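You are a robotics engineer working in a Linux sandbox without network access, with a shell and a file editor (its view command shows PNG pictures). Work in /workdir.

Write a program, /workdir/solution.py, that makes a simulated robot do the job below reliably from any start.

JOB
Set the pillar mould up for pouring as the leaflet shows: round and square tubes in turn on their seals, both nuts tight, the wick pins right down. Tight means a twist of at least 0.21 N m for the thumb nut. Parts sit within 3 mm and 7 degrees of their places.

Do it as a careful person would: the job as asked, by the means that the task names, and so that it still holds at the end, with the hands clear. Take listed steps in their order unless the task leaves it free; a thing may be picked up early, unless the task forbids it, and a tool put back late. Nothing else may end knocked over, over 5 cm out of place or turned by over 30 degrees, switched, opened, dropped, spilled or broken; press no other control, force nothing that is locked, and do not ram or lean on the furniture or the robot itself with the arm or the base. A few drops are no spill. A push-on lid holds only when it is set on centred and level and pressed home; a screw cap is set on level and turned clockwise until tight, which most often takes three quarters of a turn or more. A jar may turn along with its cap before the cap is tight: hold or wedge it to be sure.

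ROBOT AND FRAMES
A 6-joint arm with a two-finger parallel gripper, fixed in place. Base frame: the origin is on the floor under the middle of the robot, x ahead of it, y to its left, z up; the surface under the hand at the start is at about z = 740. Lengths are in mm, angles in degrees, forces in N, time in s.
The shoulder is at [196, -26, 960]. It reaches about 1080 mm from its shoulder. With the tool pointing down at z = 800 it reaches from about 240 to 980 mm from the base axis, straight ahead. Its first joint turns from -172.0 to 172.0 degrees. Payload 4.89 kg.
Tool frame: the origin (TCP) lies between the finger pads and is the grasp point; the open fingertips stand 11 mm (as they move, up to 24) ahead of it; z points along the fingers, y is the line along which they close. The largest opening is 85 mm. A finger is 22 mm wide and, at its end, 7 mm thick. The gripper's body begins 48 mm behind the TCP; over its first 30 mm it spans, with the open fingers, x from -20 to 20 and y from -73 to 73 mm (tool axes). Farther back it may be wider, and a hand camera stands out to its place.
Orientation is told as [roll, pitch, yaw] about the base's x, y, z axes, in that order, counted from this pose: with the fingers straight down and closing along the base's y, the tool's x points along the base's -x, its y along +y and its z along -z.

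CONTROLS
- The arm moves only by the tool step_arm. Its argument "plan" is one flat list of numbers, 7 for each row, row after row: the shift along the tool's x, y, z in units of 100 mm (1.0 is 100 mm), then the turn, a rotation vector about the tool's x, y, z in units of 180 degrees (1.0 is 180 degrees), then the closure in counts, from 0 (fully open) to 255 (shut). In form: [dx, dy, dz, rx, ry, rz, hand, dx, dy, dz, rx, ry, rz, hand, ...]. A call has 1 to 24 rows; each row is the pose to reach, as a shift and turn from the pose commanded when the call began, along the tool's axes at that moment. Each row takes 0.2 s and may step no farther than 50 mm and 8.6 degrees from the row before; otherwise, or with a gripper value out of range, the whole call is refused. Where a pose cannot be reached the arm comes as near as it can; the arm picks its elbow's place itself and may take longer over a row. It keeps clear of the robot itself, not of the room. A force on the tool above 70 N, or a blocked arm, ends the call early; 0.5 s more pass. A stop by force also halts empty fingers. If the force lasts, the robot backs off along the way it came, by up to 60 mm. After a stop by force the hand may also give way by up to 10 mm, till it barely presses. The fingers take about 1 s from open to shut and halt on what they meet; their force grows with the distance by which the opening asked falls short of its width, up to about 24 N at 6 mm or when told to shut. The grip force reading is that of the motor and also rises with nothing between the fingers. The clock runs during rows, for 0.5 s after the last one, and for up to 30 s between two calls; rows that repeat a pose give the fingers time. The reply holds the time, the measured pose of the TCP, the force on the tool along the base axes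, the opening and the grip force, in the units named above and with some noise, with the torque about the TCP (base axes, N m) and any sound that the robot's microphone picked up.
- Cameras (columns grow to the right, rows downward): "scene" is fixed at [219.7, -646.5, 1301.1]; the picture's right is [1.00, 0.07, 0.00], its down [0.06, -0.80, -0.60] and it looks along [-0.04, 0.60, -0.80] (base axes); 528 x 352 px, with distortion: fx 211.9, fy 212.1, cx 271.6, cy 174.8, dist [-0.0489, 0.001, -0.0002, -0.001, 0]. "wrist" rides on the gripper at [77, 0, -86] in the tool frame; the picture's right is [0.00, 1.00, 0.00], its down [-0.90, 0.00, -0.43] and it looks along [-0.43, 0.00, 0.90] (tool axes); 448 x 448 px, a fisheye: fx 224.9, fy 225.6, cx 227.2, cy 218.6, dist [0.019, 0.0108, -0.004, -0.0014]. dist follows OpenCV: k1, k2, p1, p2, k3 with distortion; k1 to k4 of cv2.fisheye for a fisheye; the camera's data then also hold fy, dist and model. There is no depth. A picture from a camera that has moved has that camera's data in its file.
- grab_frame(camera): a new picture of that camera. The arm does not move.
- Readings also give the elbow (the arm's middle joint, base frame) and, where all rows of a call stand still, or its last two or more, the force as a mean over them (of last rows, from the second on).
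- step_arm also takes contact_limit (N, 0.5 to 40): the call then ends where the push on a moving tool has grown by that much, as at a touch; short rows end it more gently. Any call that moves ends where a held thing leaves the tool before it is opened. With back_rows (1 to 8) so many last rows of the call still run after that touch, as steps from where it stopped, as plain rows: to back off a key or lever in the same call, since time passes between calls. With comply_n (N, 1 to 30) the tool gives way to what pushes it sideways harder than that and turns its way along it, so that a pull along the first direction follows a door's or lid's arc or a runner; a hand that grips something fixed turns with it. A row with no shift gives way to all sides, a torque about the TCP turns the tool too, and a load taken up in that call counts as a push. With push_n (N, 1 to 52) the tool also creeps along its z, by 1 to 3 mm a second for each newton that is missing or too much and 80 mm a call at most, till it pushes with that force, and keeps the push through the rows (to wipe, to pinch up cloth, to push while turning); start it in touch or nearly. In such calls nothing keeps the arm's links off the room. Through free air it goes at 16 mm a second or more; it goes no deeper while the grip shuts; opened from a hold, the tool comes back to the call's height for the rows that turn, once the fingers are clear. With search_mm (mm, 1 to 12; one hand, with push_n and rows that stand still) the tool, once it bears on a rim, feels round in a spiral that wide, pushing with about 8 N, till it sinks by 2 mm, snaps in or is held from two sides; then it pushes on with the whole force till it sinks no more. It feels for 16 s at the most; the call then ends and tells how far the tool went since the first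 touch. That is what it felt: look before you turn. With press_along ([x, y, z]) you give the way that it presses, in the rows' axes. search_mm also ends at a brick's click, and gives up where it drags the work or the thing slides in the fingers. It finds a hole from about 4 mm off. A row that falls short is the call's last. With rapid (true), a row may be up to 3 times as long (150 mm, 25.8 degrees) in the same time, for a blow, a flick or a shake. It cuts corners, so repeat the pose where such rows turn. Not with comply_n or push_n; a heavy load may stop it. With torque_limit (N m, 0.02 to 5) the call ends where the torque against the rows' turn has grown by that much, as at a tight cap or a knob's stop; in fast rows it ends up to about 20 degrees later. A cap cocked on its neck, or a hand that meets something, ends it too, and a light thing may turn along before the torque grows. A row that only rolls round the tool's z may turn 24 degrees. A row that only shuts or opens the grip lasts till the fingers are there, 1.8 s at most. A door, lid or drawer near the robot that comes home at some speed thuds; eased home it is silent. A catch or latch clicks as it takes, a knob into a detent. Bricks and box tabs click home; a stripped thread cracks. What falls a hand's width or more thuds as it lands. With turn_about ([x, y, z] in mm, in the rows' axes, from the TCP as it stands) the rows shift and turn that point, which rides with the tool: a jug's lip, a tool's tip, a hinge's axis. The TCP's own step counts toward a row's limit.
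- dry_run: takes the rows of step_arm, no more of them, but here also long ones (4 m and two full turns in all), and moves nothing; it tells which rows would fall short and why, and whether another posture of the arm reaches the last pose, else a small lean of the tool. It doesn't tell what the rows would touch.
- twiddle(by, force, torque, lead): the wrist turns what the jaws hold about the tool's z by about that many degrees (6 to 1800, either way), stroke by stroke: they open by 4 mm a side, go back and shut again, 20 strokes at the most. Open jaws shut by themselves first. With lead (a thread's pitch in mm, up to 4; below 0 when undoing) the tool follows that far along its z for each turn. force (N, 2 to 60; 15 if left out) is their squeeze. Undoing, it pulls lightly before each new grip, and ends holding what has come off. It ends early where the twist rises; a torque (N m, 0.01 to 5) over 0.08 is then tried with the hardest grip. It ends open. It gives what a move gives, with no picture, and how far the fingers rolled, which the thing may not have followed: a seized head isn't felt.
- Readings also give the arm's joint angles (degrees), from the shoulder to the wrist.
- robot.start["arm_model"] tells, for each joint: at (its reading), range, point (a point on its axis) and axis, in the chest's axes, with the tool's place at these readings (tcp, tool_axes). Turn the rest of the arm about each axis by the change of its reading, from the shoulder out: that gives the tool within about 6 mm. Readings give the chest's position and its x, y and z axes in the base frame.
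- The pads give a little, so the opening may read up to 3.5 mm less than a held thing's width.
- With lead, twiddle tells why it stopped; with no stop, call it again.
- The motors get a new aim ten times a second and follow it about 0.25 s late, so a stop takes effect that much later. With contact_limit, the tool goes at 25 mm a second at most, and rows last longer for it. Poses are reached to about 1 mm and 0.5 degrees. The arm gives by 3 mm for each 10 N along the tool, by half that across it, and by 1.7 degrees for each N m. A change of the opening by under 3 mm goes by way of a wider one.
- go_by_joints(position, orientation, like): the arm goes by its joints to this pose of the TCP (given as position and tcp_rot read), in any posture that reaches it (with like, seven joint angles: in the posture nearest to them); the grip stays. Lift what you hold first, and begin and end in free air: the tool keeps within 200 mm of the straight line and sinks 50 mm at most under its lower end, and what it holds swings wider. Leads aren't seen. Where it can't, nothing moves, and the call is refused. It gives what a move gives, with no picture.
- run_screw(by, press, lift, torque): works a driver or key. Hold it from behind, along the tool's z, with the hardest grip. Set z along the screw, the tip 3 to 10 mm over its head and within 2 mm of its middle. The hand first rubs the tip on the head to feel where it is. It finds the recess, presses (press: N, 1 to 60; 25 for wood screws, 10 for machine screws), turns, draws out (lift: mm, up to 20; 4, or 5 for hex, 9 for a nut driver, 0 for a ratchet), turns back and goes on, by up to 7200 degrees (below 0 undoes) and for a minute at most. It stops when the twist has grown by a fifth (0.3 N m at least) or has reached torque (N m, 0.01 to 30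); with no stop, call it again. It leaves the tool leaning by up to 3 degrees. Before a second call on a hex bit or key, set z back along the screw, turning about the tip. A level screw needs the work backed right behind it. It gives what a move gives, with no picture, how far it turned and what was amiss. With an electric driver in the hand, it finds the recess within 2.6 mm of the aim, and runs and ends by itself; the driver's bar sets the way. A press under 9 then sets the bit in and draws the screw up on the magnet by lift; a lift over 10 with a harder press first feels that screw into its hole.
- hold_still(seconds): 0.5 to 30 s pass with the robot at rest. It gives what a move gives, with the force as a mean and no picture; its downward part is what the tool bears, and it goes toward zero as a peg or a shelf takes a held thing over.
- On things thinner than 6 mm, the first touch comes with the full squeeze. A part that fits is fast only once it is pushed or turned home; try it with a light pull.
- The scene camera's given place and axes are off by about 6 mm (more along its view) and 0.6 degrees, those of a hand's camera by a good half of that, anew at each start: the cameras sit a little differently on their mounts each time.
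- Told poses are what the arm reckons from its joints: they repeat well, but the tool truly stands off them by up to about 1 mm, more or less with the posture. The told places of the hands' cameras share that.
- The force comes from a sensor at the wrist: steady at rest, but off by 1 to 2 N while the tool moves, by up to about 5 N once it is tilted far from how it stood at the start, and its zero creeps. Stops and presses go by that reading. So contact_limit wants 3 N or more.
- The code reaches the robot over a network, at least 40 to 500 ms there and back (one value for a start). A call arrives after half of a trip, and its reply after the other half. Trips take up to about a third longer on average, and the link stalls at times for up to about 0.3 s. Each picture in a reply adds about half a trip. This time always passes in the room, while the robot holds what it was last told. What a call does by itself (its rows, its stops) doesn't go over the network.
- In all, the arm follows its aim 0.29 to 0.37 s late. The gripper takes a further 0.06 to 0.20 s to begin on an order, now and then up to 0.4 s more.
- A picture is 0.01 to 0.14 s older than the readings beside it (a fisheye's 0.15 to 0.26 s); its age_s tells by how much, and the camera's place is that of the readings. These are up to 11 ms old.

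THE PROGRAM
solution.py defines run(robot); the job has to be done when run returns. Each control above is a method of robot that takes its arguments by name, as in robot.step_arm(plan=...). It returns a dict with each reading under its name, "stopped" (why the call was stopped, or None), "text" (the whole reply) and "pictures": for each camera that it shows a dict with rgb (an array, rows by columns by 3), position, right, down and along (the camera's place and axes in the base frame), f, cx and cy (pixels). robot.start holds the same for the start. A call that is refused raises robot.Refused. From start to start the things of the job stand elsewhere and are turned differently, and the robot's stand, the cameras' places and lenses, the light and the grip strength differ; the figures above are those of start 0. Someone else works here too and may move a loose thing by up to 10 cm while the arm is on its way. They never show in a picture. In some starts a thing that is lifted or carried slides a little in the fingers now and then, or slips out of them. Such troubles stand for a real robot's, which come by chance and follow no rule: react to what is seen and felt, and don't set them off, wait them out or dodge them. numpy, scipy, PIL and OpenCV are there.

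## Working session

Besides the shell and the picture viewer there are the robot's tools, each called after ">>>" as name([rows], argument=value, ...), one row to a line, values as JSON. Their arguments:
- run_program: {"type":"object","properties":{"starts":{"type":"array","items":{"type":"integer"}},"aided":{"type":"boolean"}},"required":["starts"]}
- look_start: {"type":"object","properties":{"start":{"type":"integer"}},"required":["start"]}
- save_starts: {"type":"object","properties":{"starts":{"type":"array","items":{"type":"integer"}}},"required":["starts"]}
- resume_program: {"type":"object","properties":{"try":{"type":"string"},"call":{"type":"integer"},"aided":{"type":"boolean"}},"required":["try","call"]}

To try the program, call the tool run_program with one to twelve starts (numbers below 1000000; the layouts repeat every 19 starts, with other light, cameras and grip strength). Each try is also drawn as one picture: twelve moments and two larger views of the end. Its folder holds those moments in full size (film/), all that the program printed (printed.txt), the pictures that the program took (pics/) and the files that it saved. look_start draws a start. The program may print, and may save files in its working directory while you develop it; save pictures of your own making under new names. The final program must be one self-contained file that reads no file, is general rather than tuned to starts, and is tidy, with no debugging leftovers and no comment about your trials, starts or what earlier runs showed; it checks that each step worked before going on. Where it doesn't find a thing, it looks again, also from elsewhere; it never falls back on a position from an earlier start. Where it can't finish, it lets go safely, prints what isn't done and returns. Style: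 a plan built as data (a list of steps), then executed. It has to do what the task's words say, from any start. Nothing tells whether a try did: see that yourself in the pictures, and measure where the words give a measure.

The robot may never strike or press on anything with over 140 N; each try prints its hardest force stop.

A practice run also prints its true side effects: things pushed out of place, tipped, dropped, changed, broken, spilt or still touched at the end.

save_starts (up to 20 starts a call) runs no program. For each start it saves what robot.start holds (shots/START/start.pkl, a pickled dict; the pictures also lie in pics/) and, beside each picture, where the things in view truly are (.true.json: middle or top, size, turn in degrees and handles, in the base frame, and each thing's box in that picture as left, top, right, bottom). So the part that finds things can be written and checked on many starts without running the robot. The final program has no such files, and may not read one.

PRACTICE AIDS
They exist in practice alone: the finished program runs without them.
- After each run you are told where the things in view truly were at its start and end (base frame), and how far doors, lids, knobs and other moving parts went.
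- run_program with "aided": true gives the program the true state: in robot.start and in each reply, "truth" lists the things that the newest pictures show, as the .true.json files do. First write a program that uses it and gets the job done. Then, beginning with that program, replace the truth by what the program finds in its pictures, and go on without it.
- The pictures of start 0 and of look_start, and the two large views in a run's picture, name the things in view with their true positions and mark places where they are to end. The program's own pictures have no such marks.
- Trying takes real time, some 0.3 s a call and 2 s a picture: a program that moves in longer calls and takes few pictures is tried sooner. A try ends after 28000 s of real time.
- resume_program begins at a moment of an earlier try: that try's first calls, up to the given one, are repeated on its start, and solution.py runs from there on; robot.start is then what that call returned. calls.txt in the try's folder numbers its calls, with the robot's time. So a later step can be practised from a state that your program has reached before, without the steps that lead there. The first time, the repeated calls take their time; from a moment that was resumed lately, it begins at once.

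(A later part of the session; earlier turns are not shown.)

```bash
cd /workdir && cat src/c_vision.py src/d_finding.py
```

```text
# ---------------------------------------------------------------- pictures

SHADES = {
    "red": lambda r, g, b: r - g - np.abs(g - b),
    "blue": lambda r, g, b: 1.3 * (b - np.maximum(r, g)),
    "green": lambda r, g, b: 2 * (g - r - np.maximum(b - g, 0)),
    "brass": lambda r, g, b: np.minimum(r, g) - b + np.maximum(r - 1.15, 0),
    "wood": lambda r, g, b: 2 * np.minimum(r - g, g - b),
    "dark": lambda r, g, b: -(r + g + b) / 3,
    "metal": lambda r, g, b: -(r + g + b) / 3,
}


class View:
    """A picture of the fisheye camera on the hand. The mount is the camera's pose in the tool frame."""

    def __init__(self, picture, hand, mount):
        self.focal = np.array([picture["f"], picture["fy"]])
        self.centre = np.array([picture["cx"], picture["cy"]])
        self.lens = np.r_[np.array(picture["dist"])[3::-1], 1]
        self.hand = hand
        self.rgb = balanced(picture["rgb"])
        self.shades = {name: rule(*cv2.split(self.rgb)) for name, rule in SHADES.items()}
        self.remount(mount)

    def remount(self, mount):
        self.camera = self.hand.pose @ mount
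        self.eye = self.camera[:3, 3]

    def project(self, points):
        rays = (points - self.eye) @ self.camera[:3, :3]
        aside = np.maximum(np.hypot(rays[..., 0], rays[..., 1]), 1e-9)
        angle = np.minimum(np.arctan2(aside, rays[..., 2]), 1.4)
        radius = angle * np.polyval(self.lens, angle ** 2)
        return rays[..., :2] * (radius / aside)[..., None] * self.focal + self.centre

    def within(self, pixels):
        size = np.array(self.rgb.shape[1::-1])
        return ((pixels > 4) & (pixels < size - 5)).all(axis=-1) & (length((pixels - self.centre) / self.focal) < 1.08)

    @cached_property
    def clear_of_hand(self):
        mask = np.ones(self.rgb.shape[:2], np.float32)
        eye = place(inverse(self.hand.pose), self.eye)
        for solid in self.hand.kind.solids:
            skin = place(self.hand.pose, solid.skin[solid.skin[:, 2] > eye[2]])
            cv2.fillConvexPoly(mask, cv2.convexHull(np.int32(np.round(self.project(skin)))), 0)
        return cv2.erode(mask, np.ones((5, 5)))

    def shows(self, points, things=()):
        """Which of the points are in the picture and hidden neither by the hand nor by the things."""
        pixels = self.project(points)
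        seen = self.within(pixels) & (sample(self.clear_of_hand, pixels[None])[0] > 0.5)
        for thing in things:
            local = place(inverse(thing.pose), np.vstack([self.eye, points]))
            for solid in thing.kind.solids + thing.kind.others:
                seen &= (1 - solid.entry(local[0], local[1:], 1.0)) * length(points - self.eye) < 4
        return seen


def camera_pose(picture):
    pose = shift(*picture["position"])
    pose[:3, :3] = Rotation.from_matrix(np.c_[picture["right"], picture["down"], picture["along"]]).as_matrix()
    return pose


def balanced(rgb):
    """The picture scaled so that the table, its largest light and colourless part, reads 1."""
    rgb = np.float32(rgb)
    pixels = rgb[::4, ::4].reshape(-1, 3)
    light = pixels[pixels.min(axis=1) >= np.percentile(pixels.min(axis=1), 75)]
    return rgb / np.maximum(np.median(light, axis=0), 1)


def sample(image, pixels, method=cv2.INTER_LINEAR):
    return cv2.remap(image, np.float32(pixels), None, method, borderMode=cv2.BORDER_REPLICATE)


class Edges:
    """The edges that some things should show in a view, and the edges that the picture has near them."""
    STEP = 0.25     # pixels between the samples across an edge
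    SHARP = 0.025   # the change of shade per pixel that counts as a full edge

    def __init__(self, view, things, others=(), metal=False, steepest=90):
        self.view = view
        found = [edge for thing in things for edge in self.expected(thing, [*things, *others], metal)]
        points, directions, shades, self.total = zip(*found)
        self.total = sum(self.total)
        points, directions, shades = np.vstack(points), np.vstack(directions), np.concatenate(shades)
        keep = unit(view.eye - points)[:, 2] > np.cos(np.radians(steepest)) if steepest < 90 else slice(None)
        self.points, self.shades = points[keep], shades[keep]
        self.pixels = view.project(self.points)
        self.normals = unit(view.project(self.points + 0.1 * directions[keep]) - self.pixels)[:, ::-1] * [-1, 1]

    def expected(self, thing, things, metal):
        kind = thing.kind
        eye = place(inverse(thing.pose), self.view.eye)
        loops = [(loop, "dark", None) for loop in kind.openings if eye[2] > loop[0, 2]]
        if kind.shade != "metal" or metal:
            loops += [(solid.outline(eye), kind.shade, solid) for solid in kind.solids]
        yield np.empty((0, 3)), np.empty((0, 3)), np.empty(0, str), 1
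        for loop, shade, own in loops:
            points, directions = along_loop(loop, 2 + np.ptp(loop[:, 0]) / 70)
            free = np.ones(len(points), bool)
            for solid in kind.solids:
                if own not in (None, solid):
                    free &= np.isinf(solid.entry(eye, points, 0.7))
            for solid in kind.others:
                free &= solid.entry(eye, points, 0.5) > 1
            points, directions = place(thing.pose, points[free]), directions[free] @ thing.pose[:3, :3].T
            seen = self.view.shows(points, [other for other in things if other is not thing]) if free.any() else []
            yield points[seen], directions[seen], np.full(int(np.sum(seen)), shade), len(points)

    def scan(self, reach):
        """Marks the picture's edges up to so many pixels from each expected one."""
        self.offsets = np.arange(-reach, reach + self.STEP, self.STEP)
        spots = self.pixels[:, None] + self.offsets[:, None] * self.normals[:, None]
        slope = np.zeros(spots.shape[:2], np.float32)
        for shade in set(self.shades):
            rows = self.shades == shade
            values = sample(self.view.shades[shade], spots[rows], cv2.INTER_CUBIC)
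            fall = -ndimage.gaussian_filter1d(values, 0.7 / self.STEP, axis=1, order=1) / self.STEP
            slope[rows] = np.abs(fall) if shade == "metal" else fall
        crest = (slope == ndimage.maximum_filter1d(slope, 7, axis=1)) & (slope > 0.3 * self.SHARP)
        self.marks = crest * np.tanh(slope / self.SHARP)

    def across(self, motion):
        """How far a motion of the things takes each edge across itself, in pixels."""
        return ((self.view.project(place(motion, self.points)) - self.pixels) * self.normals).sum(axis=1)

    def nearest(self, offsets, width):
        """The marked edge that best matches each offset, and how well it does, from 0 to 1."""
        match = self.marks * np.exp(-((self.offsets - offsets[:, None]) / width) ** 4)
        return self.offsets[match.argmax(axis=1)], match.max(axis=1)

    def support(self, offsets, width):
        """How well each row of offsets agrees with the marks."""
        spread = ndimage.maximum_filter1d(self.marks, 1 + 2 * int(width / 2 / self.STEP), axis=1)
        spread = ndimage.gaussian_filter1d(spread, width / 3 / self.STEP, axis=1)
        index = np.clip(np.rint((offsets - self.offsets[0]) / self.STEP), 0, len(self.offsets) - 1)
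        return spread[np.arange(len(self.points)), index.astype(int)].mean(axis=1)


@dataclass
class Fit:
    pose: np.ndarray
    quality: float = 0.0    # the share of the visible edges that the picture bears out
    seen: float = 0.0       # the share of the edges that is visible


def motion_in(frame, amounts):
    """Shifts along and turns about a frame's axes, as a motion in the base frame."""
    return frame @ shift(*amounts[:3]) @ turn(*amounts[3:6]) @ inverse(frame)


def fit(view, things, frame, spans, others=(), metal=False):
    """Moves the things as one, within the spans along and about a frame's axes, till they match the view.

    Gives the first thing's pose."""
    spans = np.array(spans, float)
    free = np.eye(6)[spans > 0]
    spans = spans[spans > 0]
    amounts = np.zeros(len(spans))
    for search in (spans, spans / 4, None):
        done = motion_in(frame, amounts @ free)
        edges = Edges(view, [Thing(thing.kind, done @ thing.pose) for thing in things], others, metal)
        if len(edges.points) < 8:
            return Fit(things[0].pose)
        rates = np.array([10 * edges.across(motion_in(frame, (amounts + step) @ free) @ inverse(done))
                          for step in 0.1 * np.eye(len(spans))])
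        offsets = np.zeros(len(edges.points))
        step = np.zeros(len(spans))
        if search is None:
            edges.scan(4)
        else:
            reach = search * np.abs(rates).max(axis=1)
            edges.scan(min(np.ceil(length(reach)) + 4, 70))
            counts = np.clip(np.ceil(reach / 1.2), 1, int(6000 ** (1 / len(spans)) / 2)).astype(int)
            grid = np.stack(np.meshgrid(*[np.arange(-n, n + 1) / n for n in counts]), -1).reshape(-1, len(spans))
            support = edges.support(grid * search @ rates, max(1.6, (reach / counts).max()))
            step = grid[np.argmax(support - 0.02 * length(grid))] * search
        for width in (2.0, 1.3, 1.0):
            offsets, match = edges.nearest(step @ rates, width)
            stay = 0.5 / spans ** 2
            step = np.linalg.solve(rates * match @ rates.T + np.diag(stay), rates @ (match * offsets) - stay * amounts)
        amounts = amounts + step
    quality = edges.nearest(step @ rates, 1.5)[1].mean()
    return Fit(motion_in(frame, amounts @ free) @ things[0].pose, quality, len(edges.points) / edges.total)


def fit_level(view, things, reach, twist, others=(), metal=False):
    """A fit for things that can only have slid and turned on what they stand on."""
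    twist = twist if things[0].kind.symmetry else 0
    return fit(view, things, shift(*things[0].middle), (reach, reach, 0, 0, 0, twist), others, metal)


# ---------------------------------------------------------------- finding things

@dataclass
class Pattern:
    """Pairs of points on a level plane: a thing's shade is strong at the first of each and weak at the second."""
    height: float
    strong: np.ndarray
    weak: np.ndarray
    turn_step: float = 15
    cell: float = 2.5
    thicken: int = 1


def dots(loop, count):
    return along_loop(loop, length(np.roll(loop, 1, axis=0) - loop).sum() / (count + 0.01))[0]


def ringed(section, height, strong, weak, count=16):
    return Pattern(height, dots(section(strong, 0), count), dots(section(weak, 0), count))


def striped(height, half_length, weak):
    sides = list(itertools.product(np.linspace(-half_length, half_length, 9), (-weak, weak)))
    ends = [-half_length, half_length] * 3
    strong = [(x, 0, 0) for x, _ in sides] + [(x, 0, 0) for x in ends]
    weak = [(x, y, 0) for x, y in sides] + [(x + np.sign(x) * 1.5 * weak, 0, 0) for x in ends]
    return Pattern(height, np.array(strong), np.array(weak), turn_step=4, cell=4)


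def pocket_dots(half):
    return np.vstack([dots(square(half, 0), 12) + [x, 0, 0] for x in POCKETS])


PATTERNS = {
    BASE: Pattern(17, pocket_dots(25.5), pocket_dots(11), turn_step=3, cell=3, thicken=3),
    RACK: striped(25, 98, 42),
    BAR: striped(10, 158, 20),
    ROUND_SEAL: ringed(square, 10, 19, 32),
    SQUARE_SEAL: ringed(square, 10, 19, 32),
    NUT: ringed(circle, 12, 11, 21),
    ROUND_TUBE: ringed(circle, 65, 15, 21),
    SQUARE_TUBE: ringed(square, 65, 15, 21),
}


def spot(view, kind, around, radius, count):
    """Rough poses of things on the table that may be of a kind, the likeliest first."""
    pattern = PATTERNS[kind]
    margin = int(max(length(pattern.weak).max(), length(pattern.strong).max()) / pattern.cell) + 2
    size = 2 * int(radius / pattern.cell) + 1
    axis = (np.arange(size + 2 * margin) - size // 2 - margin) * pattern.cell
    plane = np.stack(np.meshgrid(around[0] + axis, around[1] + axis, TABLE + pattern.height), -1)[:, :, 0]
    pixels = view.project(plane)
    shade = cv2.dilate(sample(view.shades[kind.shade], pixels), np.ones((pattern.thicken,) * 2)) / 0.15
    usable = view.within(pixels) & (sample(view.clear_of_hand, pixels) > 0.5) & (unit(view.eye - plane)[..., 2] > 0.5)

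    def at(image, offset):
        return image[offset[1]:offset[1] + size, offset[0]:offset[0] + size]

    yaws = np.arange(0, kind.symmetry or 1, pattern.turn_step)
    scores = np.zeros((len(yaws), size, size), np.float32)
    for score, yaw in zip(scores, yaws):
        strong, weak = (margin + np.rint(place(turn(z=yaw), points) / pattern.cell).astype(int)
                        for points in (pattern.strong, pattern.weak))
        for a, b in zip(strong, weak):
            score += np.clip(at(shade, a) - at(shade, b), -1, 1) * (at(usable, a) & at(usable, b))
    scores = ndimage.gaussian_filter(scores / len(pattern.weak), (0.5, 0.7, 0.7), mode=("wrap", "nearest", "nearest"))
    best = scores.max(axis=0)
    poses = []
    while len(poses) < count and best.max() > 0.5:
        row, column = np.unravel_index(best.argmax(), best.shape)
        poses.append(on_table(*plane[row + margin, column + margin, :2], yaws[scores[:, row, column].argmax()]))
        cv2.circle(best, (int(column), int(row)), int(32 / pattern.cell), 0, -1)
    return poses


def looks_right(view, thing):
    """Tells nuts and tubes from other things of their size and shade, by their dark insides."""
    ring = PATTERNS[thing.kind].strong
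    points = np.array([ring, 0.6 * ring, 0.15 * ring]) + thing.kind.height * UP
    colours = sample(view.rgb, view.project(place(thing.pose, points)))
    if thing.kind is NUT:
        return colours[2, :, 0].min() < 0.62 * np.median(colours[0, :, 0])
    if thing.kind.shade == "metal":
        tint = np.ptp(ndimage.uniform_filter1d(colours, 3, axis=1, mode="wrap"), axis=2)
        return np.percentile(tint, 90) < 0.042 and np.percentile(colours, 85) < 0.58
    return True


def detect(view, kinds, around, radius, others):
    """The things of some kinds that stand upright on the table."""
    found = []
    for kind in kinds:
        long = kind.symmetry == 180
        for pose in spot(view, kind, around, radius, 2 if long else 14):
            match = fit_level(view, [Thing(kind, pose)], *((16, 4) if long else (7, 15)), others)
            thing = Thing(kind, match.pose)
            if match.quality > (0.8 if long else 0.66) and match.seen > 0.7 and looks_right(view, thing):
                whole = fit_level(view, [thing], 1, 0, others, metal=True)
                if whole.quality > 0.48:
                    found.append((match.quality + whole.quality, thing))
    things = []
    for _, thing in sorted(found, key=lambda pair: -pair[0]):
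        if not any(same_place(thing, other) for other in things):
            things.append(thing)
    return things


def same_place(a, b):
    return (a.kind is b.kind and a.kind.symmetry == 180) or (a.kind.shade == b.kind.shade and apart(a.pose, b.pose) < 25)


def leaning_pin(view, pose):
    """A fit for a pin, which leans a little in its hole."""
    return fit(view, [Thing(PIN, pose)], pose @ shift(z=17), (0, 0, 0, 3, 3, 0))


def pin_swing(view, pose, pivot):
    """How far a held pin has swung about the pivot's y axis, going by where its shaft ends in the picture."""
    angles = np.arange(-16, 30, 0.25)
    across = place(pose, [0, 0, 3]) + np.outer([-4, 0, 4], pivot[:3, 1])
    points = np.array([place(motion_in(pivot, [0, 0, 0, 0, angle, 0]), across) for angle in angles])
    left, middle, right = sample(cv2.GaussianBlur(view.rgb, None, 0.7), view.project(points)).transpose(1, 0, 2)
    contrast = np.minimum(length(middle - left), length(middle - right))
    return angles[np.cumsum(np.minimum(contrast, 0.1) - 0.055).argmax()]


def seal_cluster(pictures):
    """Roughly where red and blue things lie near each other on the table, or None."""
    axis = np.arange(-1100, 1100, 8.0)
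    plane = np.stack(np.meshgrid(axis, axis, TABLE + 10), -1)[:, :, 0]
    heat = np.zeros(plane.shape[:2])
    for picture in pictures.values():
        rays = place(inverse(camera_pose(picture)), plane)
        angle = np.minimum(np.arctan2(length(rays[..., :2]), rays[..., 2]), 1.5)
        radius = angle if picture.get("model") == "fisheye" else np.tan(angle)
        pixels = unit(rays[..., :2]) * radius[..., None] * picture["f"] + [picture["cx"], picture["cy"]]
        colours = cv2.split(cv2.remap(balanced(picture["rgb"]), np.float32(pixels), None, cv2.INTER_LINEAR))
        red, blue = (ndimage.gaussian_filter(1.0 * (SHADES[name](*colours) > 0.22), 12) for name in ("red", "blue"))
        heat += np.sqrt(red * blue) * (length(plane[..., :2]) > 300)
    return plane.reshape(-1, 3)[heat.argmax()] if heat.max() > 0.003 else None


def calibrate(views, base, mount):
    """The base's pose and the camera's mount that make the pocket walls agree in all the views."""
    def unpack(amounts):
        return base @ shift(*amounts[:2]) @ turn(z=amounts[2]), mount @ shift(*amounts[3:6]) @ turn(*amounts[6:])

    def errors(amounts):
        pose, trial = unpack(amounts)
        misses = [amounts[3:6] / 10, amounts[6:]]
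        for view, points, pixels, normals in sightings:
            view.remount(trial)
            misses.append(((view.project(place(pose, points)) - pixels) * normals).sum(axis=1))
        return np.concatenate(misses)

    amounts = np.zeros(9)
    for width in (3.0, 2.0, 1.3):
        sightings = []
        for view in views:
            pose, trial = unpack(amounts)
            view.remount(trial)
            if not amounts.any():
                pose = fit(view, [Thing(BASE, pose)], pose, (10, 10, 6, 0, 0, 2)).pose
            edges = Edges(view, [Thing(BASE, pose)], steepest=45)
            edges.scan(5)
            offsets, match = edges.nearest(np.zeros(len(edges.points)), width)
            pixels = edges.pixels + offsets[:, None] * edges.normals
            good = match > 0.4
            sightings.append((view, place(inverse(pose), edges.points[good]), pixels[good], edges.normals[good]))
        amounts = least_squares(errors, amounts, loss="soft_l1", f_scale=0.3, max_nfev=15).x
    return unpack(amounts)
```

```bash
cd /workdir && cat src/e_arm.py src/f_grasp.py
```

```text
# ---------------------------------------------------------------- the arm

class Setback(Exception):
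    """A step didn't go as it should."""


def posture(position, ahead):
    """The tool's pose with the last joint at zero, and how much farther the arm could stretch."""
    wrist = position - 242 * ahead - [60, 0, 960]
    swing = np.arctan2(wrist[1], wrist[0]) - np.arcsin(134 / max(length(wrist[:2]), 135))
    outward, sideways = np.array([np.cos(swing), np.sin(swing), 0]), np.array([-np.sin(swing), np.cos(swing), 0])
    x = unit(np.cross(sideways, ahead))
    pose = shift(*position)
    pose[:3, :3] = np.c_[x, np.cross(ahead, x), ahead]
    return pose, 806 - length(wrist + 100 * x - 134 * sideways - 10 * outward)


def spare_reach(pose):
    return posture(pose[:3, 3], pose[:3, 2])[1]


def wrist_roll(pose):
    """The angle of the last joint."""
    return bearing((inverse(posture(pose[:3, 3], pose[:3, 2])[0]) @ pose)[:3, 0])


def rotation_vector(pose):
    return Rotation.from_matrix(pose[:3, :3]).as_rotvec(degrees=True)


class Arm:
    """Moves the tool to poses in the base frame. The aim is the pose that the robot was last told."""
    ROLL_LIMIT = 165

    def __init__(self, robot):
        self.robot = robot
        self.reply = robot.start
        self.aim = self.pose
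        self.aim_known = False
        self.opening = self.gap

    @property
    def pose(self):
        roll, pitch, yaw = self.reply["tcp_rot"]
        return shift(*self.reply["position"]) @ turn(z=yaw) @ turn(y=pitch) @ turn(x=roll) @ turn(y=180)

    @property
    def gap(self):
        return self.reply["finger_gap"]

    @property
    def twist(self):
        """The torque against a clockwise turn, as seen from above."""
        return self.reply["ft_torque"][2]

    def follow(self, poses, **options):
        """Goes through the poses, one a row. Tells whether it got to the end."""
        closure = np.clip(round((85.2 - self.opening) / 0.3325), 0, 255)
        for first in range(0, len(poses), 24):
            batch = poses[first:first + 24]
            steps = [inverse(self.aim) @ pose for pose in batch]
            rows = [[*step[:3, 3] / 100, *rotation_vector(step) / 180, closure] for step in steps]
            self.reply = self.robot.step_arm(plan=np.ravel(rows).tolist(), **options)
            self.aim = batch[-1]
            if self.reply["stopped"] or "push_n" in options or length(self.pose[:3, 3] - self.aim[:3, 3]) > 6:
                self.aim, self.aim_known = self.pose, False
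                return False
        return True

    def path(self, goal, stride):
        """Poses on a straight line, along which the last joint stays within its range."""
        start, rolls = self.aim, (wrist_roll(self.aim), wrist_roll(goal))
        count = max(1, int(np.ceil(length(goal[:3, 3] - start[:3, 3]) / stride)))
        while True:
            poses = []
            for share in np.arange(1, count + 1) / count:
                ahead, position = (start + share * (goal - start))[:3, 2:].T
                poses.append(posture(position, unit(ahead))[0] @ turn(z=np.interp(share, (0, 1), rolls)))
            sharpest = max(length(rotation_vector(inverse(a) @ b)) for a, b in zip([start] + poses, poses))
            if sharpest < 8.4:
                return poses
            count = max(count + 1, int(count * sharpest / 8.4))

    def move(self, goal, stride=45, settle=False):
        if not self.follow(self.path(goal, stride) + [goal] * settle):
            raise Setback(self.reply["stopped"] or "the arm fell short of its goal")

    def feel_to(self, goal, stride, force):
        """Moves till it touches something. Tells whether the way was free."""
        return self.follow(self.path(goal, stride), contact_limit=force)

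    def rise(self, by, **options):
        self.move(shift(z=by) @ self.aim, **options)

    def roll(self, by, stride=24, sink=0.0, **options):
        count = max(1, int(np.ceil(abs(by) / stride)))
        return self.follow([self.aim @ shift(z=sink * k / count) @ turn(z=by * k / count)
                            for k in range(1, count + 1)], **options)

    def press_down(self, force, **options):
        self.follow([self.aim] * 3, push_n=force, press_along=(-UP @ self.aim[:3, :3]).tolist(), **options)

    def set_fingers(self, opening):
        self.opening = opening
        self.follow([self.aim])

    def fix_aim(self):
        """After a stop the aim is known only roughly; telling it anew, in free air, makes it exact."""
        if not self.aim_known:
            angles = Rotation.from_matrix((self.aim @ turn(y=180))[:3, :3]).as_euler("xyz", degrees=True)
            self.reply = self.robot.go_by_joints(position=self.aim[:3, 3].tolist(), orientation=angles.tolist(),
                                                 like=self.reply["joint angles"])
            self.aim_known = True


# ---------------------------------------------------------------- choosing how to hold things

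TRAVEL_HEIGHT = 135     # over the table; all that stands on it is lower


@dataclass
class Grasp:
    thing: Thing
    pose: np.ndarray
    opening: int
    merit: float


def clearance(pose, gap, obstacles):
    """The room between the hand and some points; the body also keeps well above small things on the table."""
    hand = gripper(gap)
    near = place(inverse(pose), obstacles[length(obstacles - pose[:3, 3]) < 210])
    room = min(place(pose, solid.corners)[:, 2].min() for solid in hand.solids[2:] + hand.others) - TABLE - 25
    return min([room] + [solid.distance(near).min() for solid in hand.solids + hand.others if len(near)])


def aloft(pose, held=None):
    """The pose above this one at which the hand and what it holds can travel, drawn in if out of reach."""
    points = gripper(20).skin if held is None else np.vstack([gripper(20).skin, held.skin])
    pose = shift(z=TABLE + TRAVEL_HEIGHT - place(pose, points)[:, 2].min()) @ pose
    return within_reach(pose)


def within_reach(pose):
    while spare_reach(pose) < 0:
        pose = shift(*-2 * unit(pose[:2, 3])) @ pose
    return pose


def workable(pose, lift):
    """Whether the arm can take the pose and rise from it."""
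    return (min(spare_reach(pose), spare_reach(shift(z=lift) @ pose)) > 0
            and abs(wrist_roll(pose)) < Arm.ROLL_LIMIT)


def grasp_pose(thing, yaw, lean):
    """The fingers close along a level line, and the hand leans about that line."""
    kind = thing.kind
    corner = 11 * (np.cos(np.radians(lean)) + abs(np.sin(np.radians(lean))))
    pads = max(kind.tips + 11, min(kind.tips, 4) + corner)
    return thing.pose @ turn(z=yaw) @ shift(z=pads) @ turn(y=180 + lean) @ shift(z=11 - fingertip(kind.width))


def best_grasp(thing, obstacles, hand):
    """The most upright grasp with room for the hand, or None."""
    best = None
    for lean in (0, 10, -10, 20, -20, 30, -30, 38, -38, 46, -46, 54, -54):
        for yaw, (spare, cost) in itertools.product(thing.kind.turns(15), ((16, 0), (8, 3))):
            pose = grasp_pose(thing, yaw, lean)
            camera_outward = unit(pose[:2, 3]) @ pose[:2, 0]
            cost += 0.3 * abs(lean) + 0.01 * abs(wrist_roll(pose) - wrist_roll(hand)) + 4 * max(camera_outward, 0)
            if (best and 8 - cost <= best.merit) or not workable(pose, 45):
                continue
            opening = round(thing.kind.width + spare)
            room = min(clearance(pose, opening, obstacles), 8)
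            if room > 1 and (not best or room - cost > best.merit):
                best = Grasp(thing, pose, opening, room - cost)
    return best
```

```bash
cd /workdir && cat src/g_job.py
```

```text
# ---------------------------------------------------------------- the job

@dataclass(frozen=True)
class Seat:
    """A part's place on the mould base."""
    kind: Kind
    along: float
    height: float
    entry: float    # the height at which the part meets what guides it

    @property
    def pose(self):
        return shift(self.along, 0, self.height)

    def __str__(self):
        return f"the {self.kind.name} {self.along:+.0f} mm from the middle"


class Bench:
    """The robot at the table, with what it knows of the things there."""

    def __init__(self, robot):
        self.robot = robot
        self.arm = Arm(robot)
        self.mount = inverse(self.arm.pose) @ camera_pose(robot.start["pictures"]["wrist"])
        self.base = None
        self.fitted = []        # the seats that are filled
        self.loose = []
        self.held = None        # with its pose in the tool frame
        self.emptied = []       # where things were picked up

    @property
    def mould(self):
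        return [Thing(BASE, self.base)] + [Thing(seat.kind, self.base @ seat.pose) for seat in self.fitted]

    def in_hand(self):
        return [Thing(self.held.kind, self.arm.pose @ self.held.pose)] if self.held else []

    def obstacles(self, but=None):
        return np.vstack([thing.skin for thing in self.mould + self.loose if thing is not but])

    def look(self):
        picture = self.robot.grab_frame(camera="wrist")["pictures"]["wrist"]
        return View(picture, Thing(gripper(round(self.arm.gap)), self.arm.pose), self.mount)

    def lift_clear(self):
        clear = aloft(self.arm.aim, self.held)
        if clear[2, 3] > self.arm.aim[2, 3] + 3:
            self.arm.move(clear, stride=35)
        self.arm.fix_aim()

    def travel(self, goal, opening=None):
        """Goes to a pose at or above the travel height, and comes to rest there."""
        self.lift_clear()
        if opening is not None:
            self.arm.opening = opening
        self.arm.move(goal, stride=35 if self.held else 48, settle=True)

    def look_from(self, point, yaw, height, opening):
        self.travel(within_reach(hand_down(*point[:2], yaw, height)), opening)
        return self.look()

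    def find_base(self):
        """Looks round till the empty base is in full view."""
        hint = seal_cluster(self.robot.start["pictures"])
        hint = self.arm.aim[:3, 3] if hint is None else hint
        distance = np.clip(length(hint[:2]) + 100, 550, 720)
        for swing in (0, -30, 30, -60, 60, -90, 90):
            point = place(turn(z=bearing(hint) + swing), [distance, 0, 0])
            for _ in range(2):
                view = self.look_from(point, bearing(point), 340, 0)
                fits = [fit_level(view, [Thing(BASE, pose)], 10, 4) for pose in spot(view, BASE, view.eye, 480, 3)]
                best = max(fits, key=lambda match: match.quality * match.seen, default=None)
                if not best or best.quality < 0.6:
                    break
                if best.quality * best.seen > 0.87:
                    return best.pose
                point = best.pose[:3, 3]
        raise Setback("the mould base is nowhere to be seen")

    def measure_base(self):
        """Finds the base and, from views all round it, its exact pose and the camera's mount."""
        base = self.find_base()
        if base[:2, 1] @ base[:2, 3] > 0:
            base = base @ turn(z=180)
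        facing = bearing(-base[:3, 1])
        views = [self.look_from(place(base, [along, aside, 0]), facing, 175, 85)
                 for along, aside in ((-130, -20), (130, -20), (0, -100))]
        self.travel(hand_down(*base[:2, 3], facing - 90, 160))
        for yaw in (facing - 90, facing, facing + 90):
            self.arm.move(hand_down(*base[:2, 3], yaw, 88), settle=True)
            views.append(self.look())
        base, mount = calibrate(views, base, self.mount)
        for view in views:
            view.remount(mount)
            match = fit_level(view, [Thing(BASE, base)], 3, 1)
            if match.quality < 0.6 or apart(match.pose, base) > 1.2:
                raise Setback("the views of the mould base disagree")
        self.base, self.mount = base, mount

    def observe(self, view):
        """Brings the list of loose things up to date."""
        others = self.mould + self.in_hand()
        things = [thing for thing in detect(view, LOOSE_KINDS, view.eye, view.eye[2] - TABLE, others)
                  if angle_between(view.eye - thing.middle, UP) < 50 and apart(thing.pose, self.base) < 520]
        for old in self.loose:
            if old.kind is not PIN and not any(same_place(old, thing) for thing in things):
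                match = fit_level(view, [old], 4, 4, others + things)
                if match.quality > 0.5 or match.seen < 0.5 or angle_between(view.eye - old.middle, UP) > 50:
                    things.append(old)
        for rack in [thing for thing in things if thing.kind is RACK]:
            for hole in RACK_HOLES:
                pin = Thing(PIN, rack.pose @ shift(hole, 0, 6.3))
                match = leaning_pin(view, pin.pose)
                plain = match.seen > 0.6 and angle_between(view.eye - pin.middle, UP) < 50
                plain = plain and view.shows(pin.middle[None], others)[0]
                if match.quality > 0.55 if plain else any(same_place(pin, old) for old in self.loose):
                    things.append(pin)
        self.loose = things

    def survey(self, wanted=None):
        """Looks over the table from high up, and then from lower down till a thing of the wanted kind is seen."""
        high = [(-200, -40, 0, 300), (0, 20, 0, 300), (230, -20, 0, 300), (230, -170, 90, 300)]
        low = [(along, aside, yaw, 200) for aside, yaw, way in ((-170, -90, -1), (0, 0, 1), (170, 0, -1))
               for along in (-300, -100, 100, 300)[::way]]
        for index, (along, aside, yaw, height) in enumerate(high + low):
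            if index >= len(high) and (wanted is None or any(thing.kind is wanted for thing in self.loose)):
                break
            point = place(self.base, [along, aside, 0])
            self.observe(self.look_from(point, bearing(point) + yaw, height, 0))

    def track_mould(self, view):
        """Follows the mould if it has been nudged."""
        match = fit(view, self.mould, self.base, (8, 8, 0, 0, 0, 2), self.in_hand() + self.loose)
        if match.quality < 0.4:
            raise Setback("the mould is not where it was")
        here = self.arm.aim[:3, 3]
        if length(place(match.pose @ inverse(self.base), here) - here) > 2.8:
            self.base = match.pose

    def choose(self, kind, near=None):
        things = [thing for thing in self.loose if thing.kind is kind and (not near or same_place(thing, near))]
        grasps = [best_grasp(thing, self.obstacles(but=thing), self.arm.aim) for thing in things]
        return max(filter(None, grasps), default=None,
                   key=lambda grasp: grasp.merit - apart(grasp.thing.pose, self.base) / 50)

    def approach(self, kind, near=None):
        """Hovers over a thing of a kind, and gives a grasp that a fresh picture bears out."""
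        grasp = self.choose(kind, near)
        for _ in range(6):
            if not grasp:
                self.survey(kind)
                grasp = self.choose(kind)
            if not grasp:
                break
            self.travel(aloft(grasp.pose), grasp.opening)
            self.observe(self.look())
            planned, grasp = grasp, self.choose(kind, grasp.thing) or self.choose(kind)
            if grasp and apart(grasp.thing.pose, planned.thing.pose) < 12:
                return grasp
        raise Setback(f"no {kind.name} is to be seen where the hand can take it")

    def pick(self, kind, near=None):
        arm, grasp = self.arm, self.approach(kind, near)
        thing = grasp.thing
        self.travel(aloft(grasp.pose), grasp.opening)
        arm.move(shift(z=kind.height - kind.tips + 12) @ grasp.pose, stride=25)
        if not arm.feel_to(grasp.pose, 4, 7):
            raise Setback(f"the fingers met something on their way to the {kind.name}")
        view = self.look()
        match = leaning_pin(view, thing.pose) if kind is PIN else fit_level(view, [thing], 6, 8, metal=True)
        if match.quality < 0.45 or apart(match.pose, thing.pose) > 3.5:
            self.loose.remove(thing)
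            raise Setback(f"the {kind.name} is not between the fingers")
        planned, seen = inverse(grasp.pose) @ thing.pose, inverse(arm.pose) @ match.pose
        arm.set_fingers(0)
        self.loose.remove(thing)
        if abs(arm.gap - kind.width) > 4:
            raise Setback(f"the fingers did not close on the {kind.name}")
        squeezed = turn(y=bearing(seen[[2, 0], 2]) - bearing(planned[[2, 0], 2])) @ planned
        squeezed[:3, 3] = seen[:3, 3] * [1, 0, 1]
        self.held = Thing(kind, squeezed)
        self.emptied.append(thing.pose[:2, 3])
        arm.rise(45, stride=15)

    def check_hold(self, view):
        """Measures how the held thing sits in the fingers, taking the simplest account that fits."""
        thing, = self.in_hand()
        pads = self.arm.pose @ shift(z=fingertip(thing.kind.width) - 8)
        accounts = [(0.3, 0.3, 0, 0, 0, 0), (0, 0.3, 14, 0, 0, 0), (7, 0, 12, 0, 14, 0)]
        fits = [fit(view, [thing], pads, spans, metal=True) for spans in accounts[:2 if thing.kind is PIN else 3]]
        best = max(match.quality for match in fits)
        if best < 0.45:
            raise Setback(f"the {thing.kind.name} is askew in the fingers")
        pose = next(match.pose for match in fits if match.quality > 0.7 * best)
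        if thing.kind is PIN:
            swing = pin_swing(view, pose, pads)
            if abs(swing) > 2:
                pose = motion_in(pads, [0, 0, 0, 0, swing, 0]) @ pose
        self.held.pose = inverse(self.arm.pose) @ pose

    def let_go(self):
        """Takes the load off the arm, opens, and rises clear of the thing."""
        kind = self.held.kind
        self.arm.set_fingers(kind.width + 12)
        self.held = None
        self.arm.rise(kind.height - kind.tips + 15, stride=15, settle=True)

    def free_spot(self):
        """The tool's pose for standing the held thing on a clear part of the table."""
        kind, obstacles = self.held.kind, self.obstacles()
        corners = [*self.emptied, *place(self.base, [[x, 0, 0] for x in STUDS])[:, :2]]
        spots = [(a + b) / 2 for a, b in itertools.combinations_with_replacement(corners, 2)]
        spots.sort(key=lambda spot: length(spot - self.arm.aim[:2, 3]) / 30
                   - min(length(obstacles[:, :2] - spot).min(), 80))
        for spot in spots:
            if spare_reach(hand_down(*spot, 0, 200)) < 20:
                continue
            poses = [on_table(*spot, yaw) @ inverse(self.held.pose) for yaw in range(0, 360, 10)]
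            for pose in sorted(poses, key=lambda pose: length(rotation_vector(inverse(self.arm.aim) @ pose)))[:12]:
                around = place(inverse(pose @ self.held.pose), obstacles)
                if (workable(pose, 45) and kind.solids[0].distance(around).min() > 8
                        and clearance(pose, round(kind.width + 12), obstacles) > 1):
                    return pose
        raise Setback(f"there is no room to put the {kind.name} down")

    def set_down(self):
        for _ in range(3):
            pose = self.free_spot()
            self.travel(aloft(pose, self.held))
            self.observe(self.look())
            if apart(self.free_spot(), pose) < 20:
                break
        self.arm.move(shift(z=25) @ pose, stride=25)
        self.arm.feel_to(shift(z=-2) @ pose, 2, 4)
        thing, = self.in_hand()
        thing.pose = on_table(*thing.pose[:2, 3], bearing(thing.pose[:3, 0]))
        self.loose.append(thing)
        self.let_go()
        return thing

    def tool_at(self, seat, turned):
        """The tool's pose with the held part in its seat."""
        return self.base @ seat.pose @ turn(z=turned) @ inverse(self.held.pose)

    def way_round(self, seat):
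        """How to turn the held part so that the fingers close across the mould and the hand has room."""
        across = 90 - bearing(inverse(self.held.pose)[:3, 1])
        obstacles = self.obstacles()
        obstacles = obstacles[obstacles[:, 2] > TABLE + 20]
        choices = []
        for turned in (across, across + 180):
            pose = self.tool_at(seat, turned)
            if workable(pose, seat.entry - seat.height + 10) and clearance(pose, round(seat.kind.width + 12), obstacles) > 1:
                camera_outward = np.sign(seat.along) * (pose[:3, 0] @ self.base[:3, 0])
                choices.append((200 * camera_outward + abs(wrist_roll(pose) - wrist_roll(self.arm.aim)), turned))
        if not choices:
            raise Setback(f"the hand has no room to fit {seat}")
        return min(choices)[1]

    def insert(self, seat):
        arm, turned = self.arm, self.way_round(seat)
        depth = seat.entry - seat.height
        self.travel(aloft(self.tool_at(seat, turned), self.held))
        view = self.look()
        self.check_hold(view)
        self.track_mould(view)
        for _ in range(3):
            arm.move(shift(z=depth + 8) @ self.tool_at(seat, turned), stride=25, settle=True)
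            arm.fix_aim()
            self.check_hold(self.look())
            goal = self.tool_at(seat, turned)
            arm.move(shift(z=depth + 3) @ goal)
            arm.feel_to(shift(z=-2) @ goal, 3 if seat.kind is PIN else 1.5, 6)
            if arm.pose[2, 3] > goal[2, 3] + 1.8:
                arm.press_down(10, search_mm=3)
            if arm.pose[2, 3] < goal[2, 3] + 1.8:
                return self.let_go()
            arm.rise(goal[2, 3] + depth + 8 - arm.aim[2, 3], stride=10)
        raise Setback(f"{seat} will not go home")

    def sits(self, seat, view):
        """Whether the view shows the part in its seat. If so, it is noted as fitted."""
        thing = Thing(seat.kind, self.base @ seat.pose)
        match = fit_level(view, [thing], 4, 3, self.mould)
        if match.quality > 0.5 and apart(match.pose, thing.pose) < 3:
            self.fitted.append(seat)
        return seat in self.fitted

    def install(self, seat):
        self.pick(seat.kind)
        if seat.kind is not PIN and angle_between(self.held.pose[:3, 2], -UP) > 15:
            self.pick(seat.kind, near=self.set_down())
        self.insert(seat)
        if not self.sits(seat, self.look()):
            raise Setback(f"{seat} is not to be seen in its seat")

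    def straddle_nut(self, seat, roll):
        """Brings the open fingers down round a nut on its stud, with the last joint at an angle."""
        position = place(self.base @ seat.pose, [0, 0, NUT.tips + fingertip(NUT.width)])
        pose = posture(position, -UP)[0] @ turn(z=roll)
        self.travel(aloft(pose), NUT.width + 10)
        if not self.arm.feel_to(pose, 5, 7):
            raise Setback(f"the fingers met something on their way to {seat}")

    def run_down(self, started, home):
        """Spins a nut down its stud till it meets the bar."""
        arm, stroke, left = self.arm, 312, started.height - home.height
        self.straddle_nut(started, -stroke / 2)
        for _ in range(12):
            arm.set_fingers(NUT.width - 2.8)
            sink = min(THREAD_PITCH * stroke / 360, left)
            left -= sink
            free = arm.roll(stroke, sink=sink, torque_limit=0.1)
            arm.set_fingers(NUT.width + 9)
            if not free:
                self.fitted[self.fitted.index(started)] = home
                return
            arm.roll(-stroke)
        raise Setback(f"{home} does not come down")

    def tighten(self, seat):
        """Turns a nut with the hardest grip till the twist is well over what is asked, or the fingers slip."""
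        arm = self.arm
        self.straddle_nut(seat, -120)
        idle, twist = arm.twist, 0.0
        arm.set_fingers(0)
        arm.roll(200, stride=8.4, torque_limit=0.2)
        while wrist_roll(arm.aim) < 155 and twist < 1.25 * NUT_TWIST and arm.twist - idle > twist - 0.1:
            arm.roll(4)
            twist = max(twist, arm.twist - idle)
        arm.set_fingers(NUT.width + 9)
        if twist < 1.1 * NUT_TWIST:
            raise Setback(f"{seat} is not tight yet")

    def stand_clear(self):
        """Puts down what the hand holds, opens it and lifts it clear of everything."""
        if self.held and abs(self.arm.gap - self.held.kind.width) < 5:
            self.set_down()
        self.held = None
        if self.arm.gap > self.arm.opening + 1:
            self.arm.set_fingers(self.arm.gap + 10)
        self.lift_clear()


THREAD_PITCH = 1.25
NUT_TWIST = 0.21
LOOSE_KINDS = (ROUND_SEAL, SQUARE_SEAL, ROUND_TUBE, SQUARE_TUBE, BAR, NUT, RACK)
SEAL_SEATS = [Seat(kind, x, 14, 19) for kind, x in zip(itertools.cycle((ROUND_SEAL, SQUARE_SEAL)), POCKETS)]
TUBE_SEATS = [Seat(kind, x, 27, 35) for kind, x in zip(itertools.cycle((ROUND_TUBE, SQUARE_TUBE)), POCKETS)]
BAR_SEAT = Seat(BAR, 0, 92, 120)
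NUT_STARTS = [Seat(NUT, x, 113, 120) for x in STUDS]
NUT_SEATS = [Seat(NUT, x, 106, 120) for x in STUDS]
PIN_SEATS = [Seat(PIN, x, 22, 106) for x in POCKETS]

PLAN = [
    ("find the mould base", Bench.measure_base),
    ("find the parts", Bench.survey),
    *[(f"fit {seat}", Bench.install, seat) for seat in [*SEAL_SEATS, *TUBE_SEATS, BAR_SEAT, *NUT_STARTS]],
    *[(f"run down {seat}", Bench.run_down, start, seat) for start, seat in zip(NUT_STARTS[::-1], NUT_SEATS[::-1])],
    *[(f"tighten {seat}", Bench.tighten, seat) for seat in NUT_SEATS * 2],
    *[(f"fit {seat}", Bench.install, seat) for seat in PIN_SEATS],
    ("take the hand away", Bench.stand_clear),
]
TRIES = 5


def run(robot):
    bench = Bench(robot)
    for index, (name, action, *arguments) in enumerate(PLAN):
        for _ in range(TRIES):
            try:
                action(bench, *arguments)
                break
            except Setback as setback:
                print(f"{name}: {setback}")
                bench.stand_clear()
        else:
            print("Not done:", "; ".join(step[0] for step in PLAN[index:]))
            return
    print("The mould is set up.")
```

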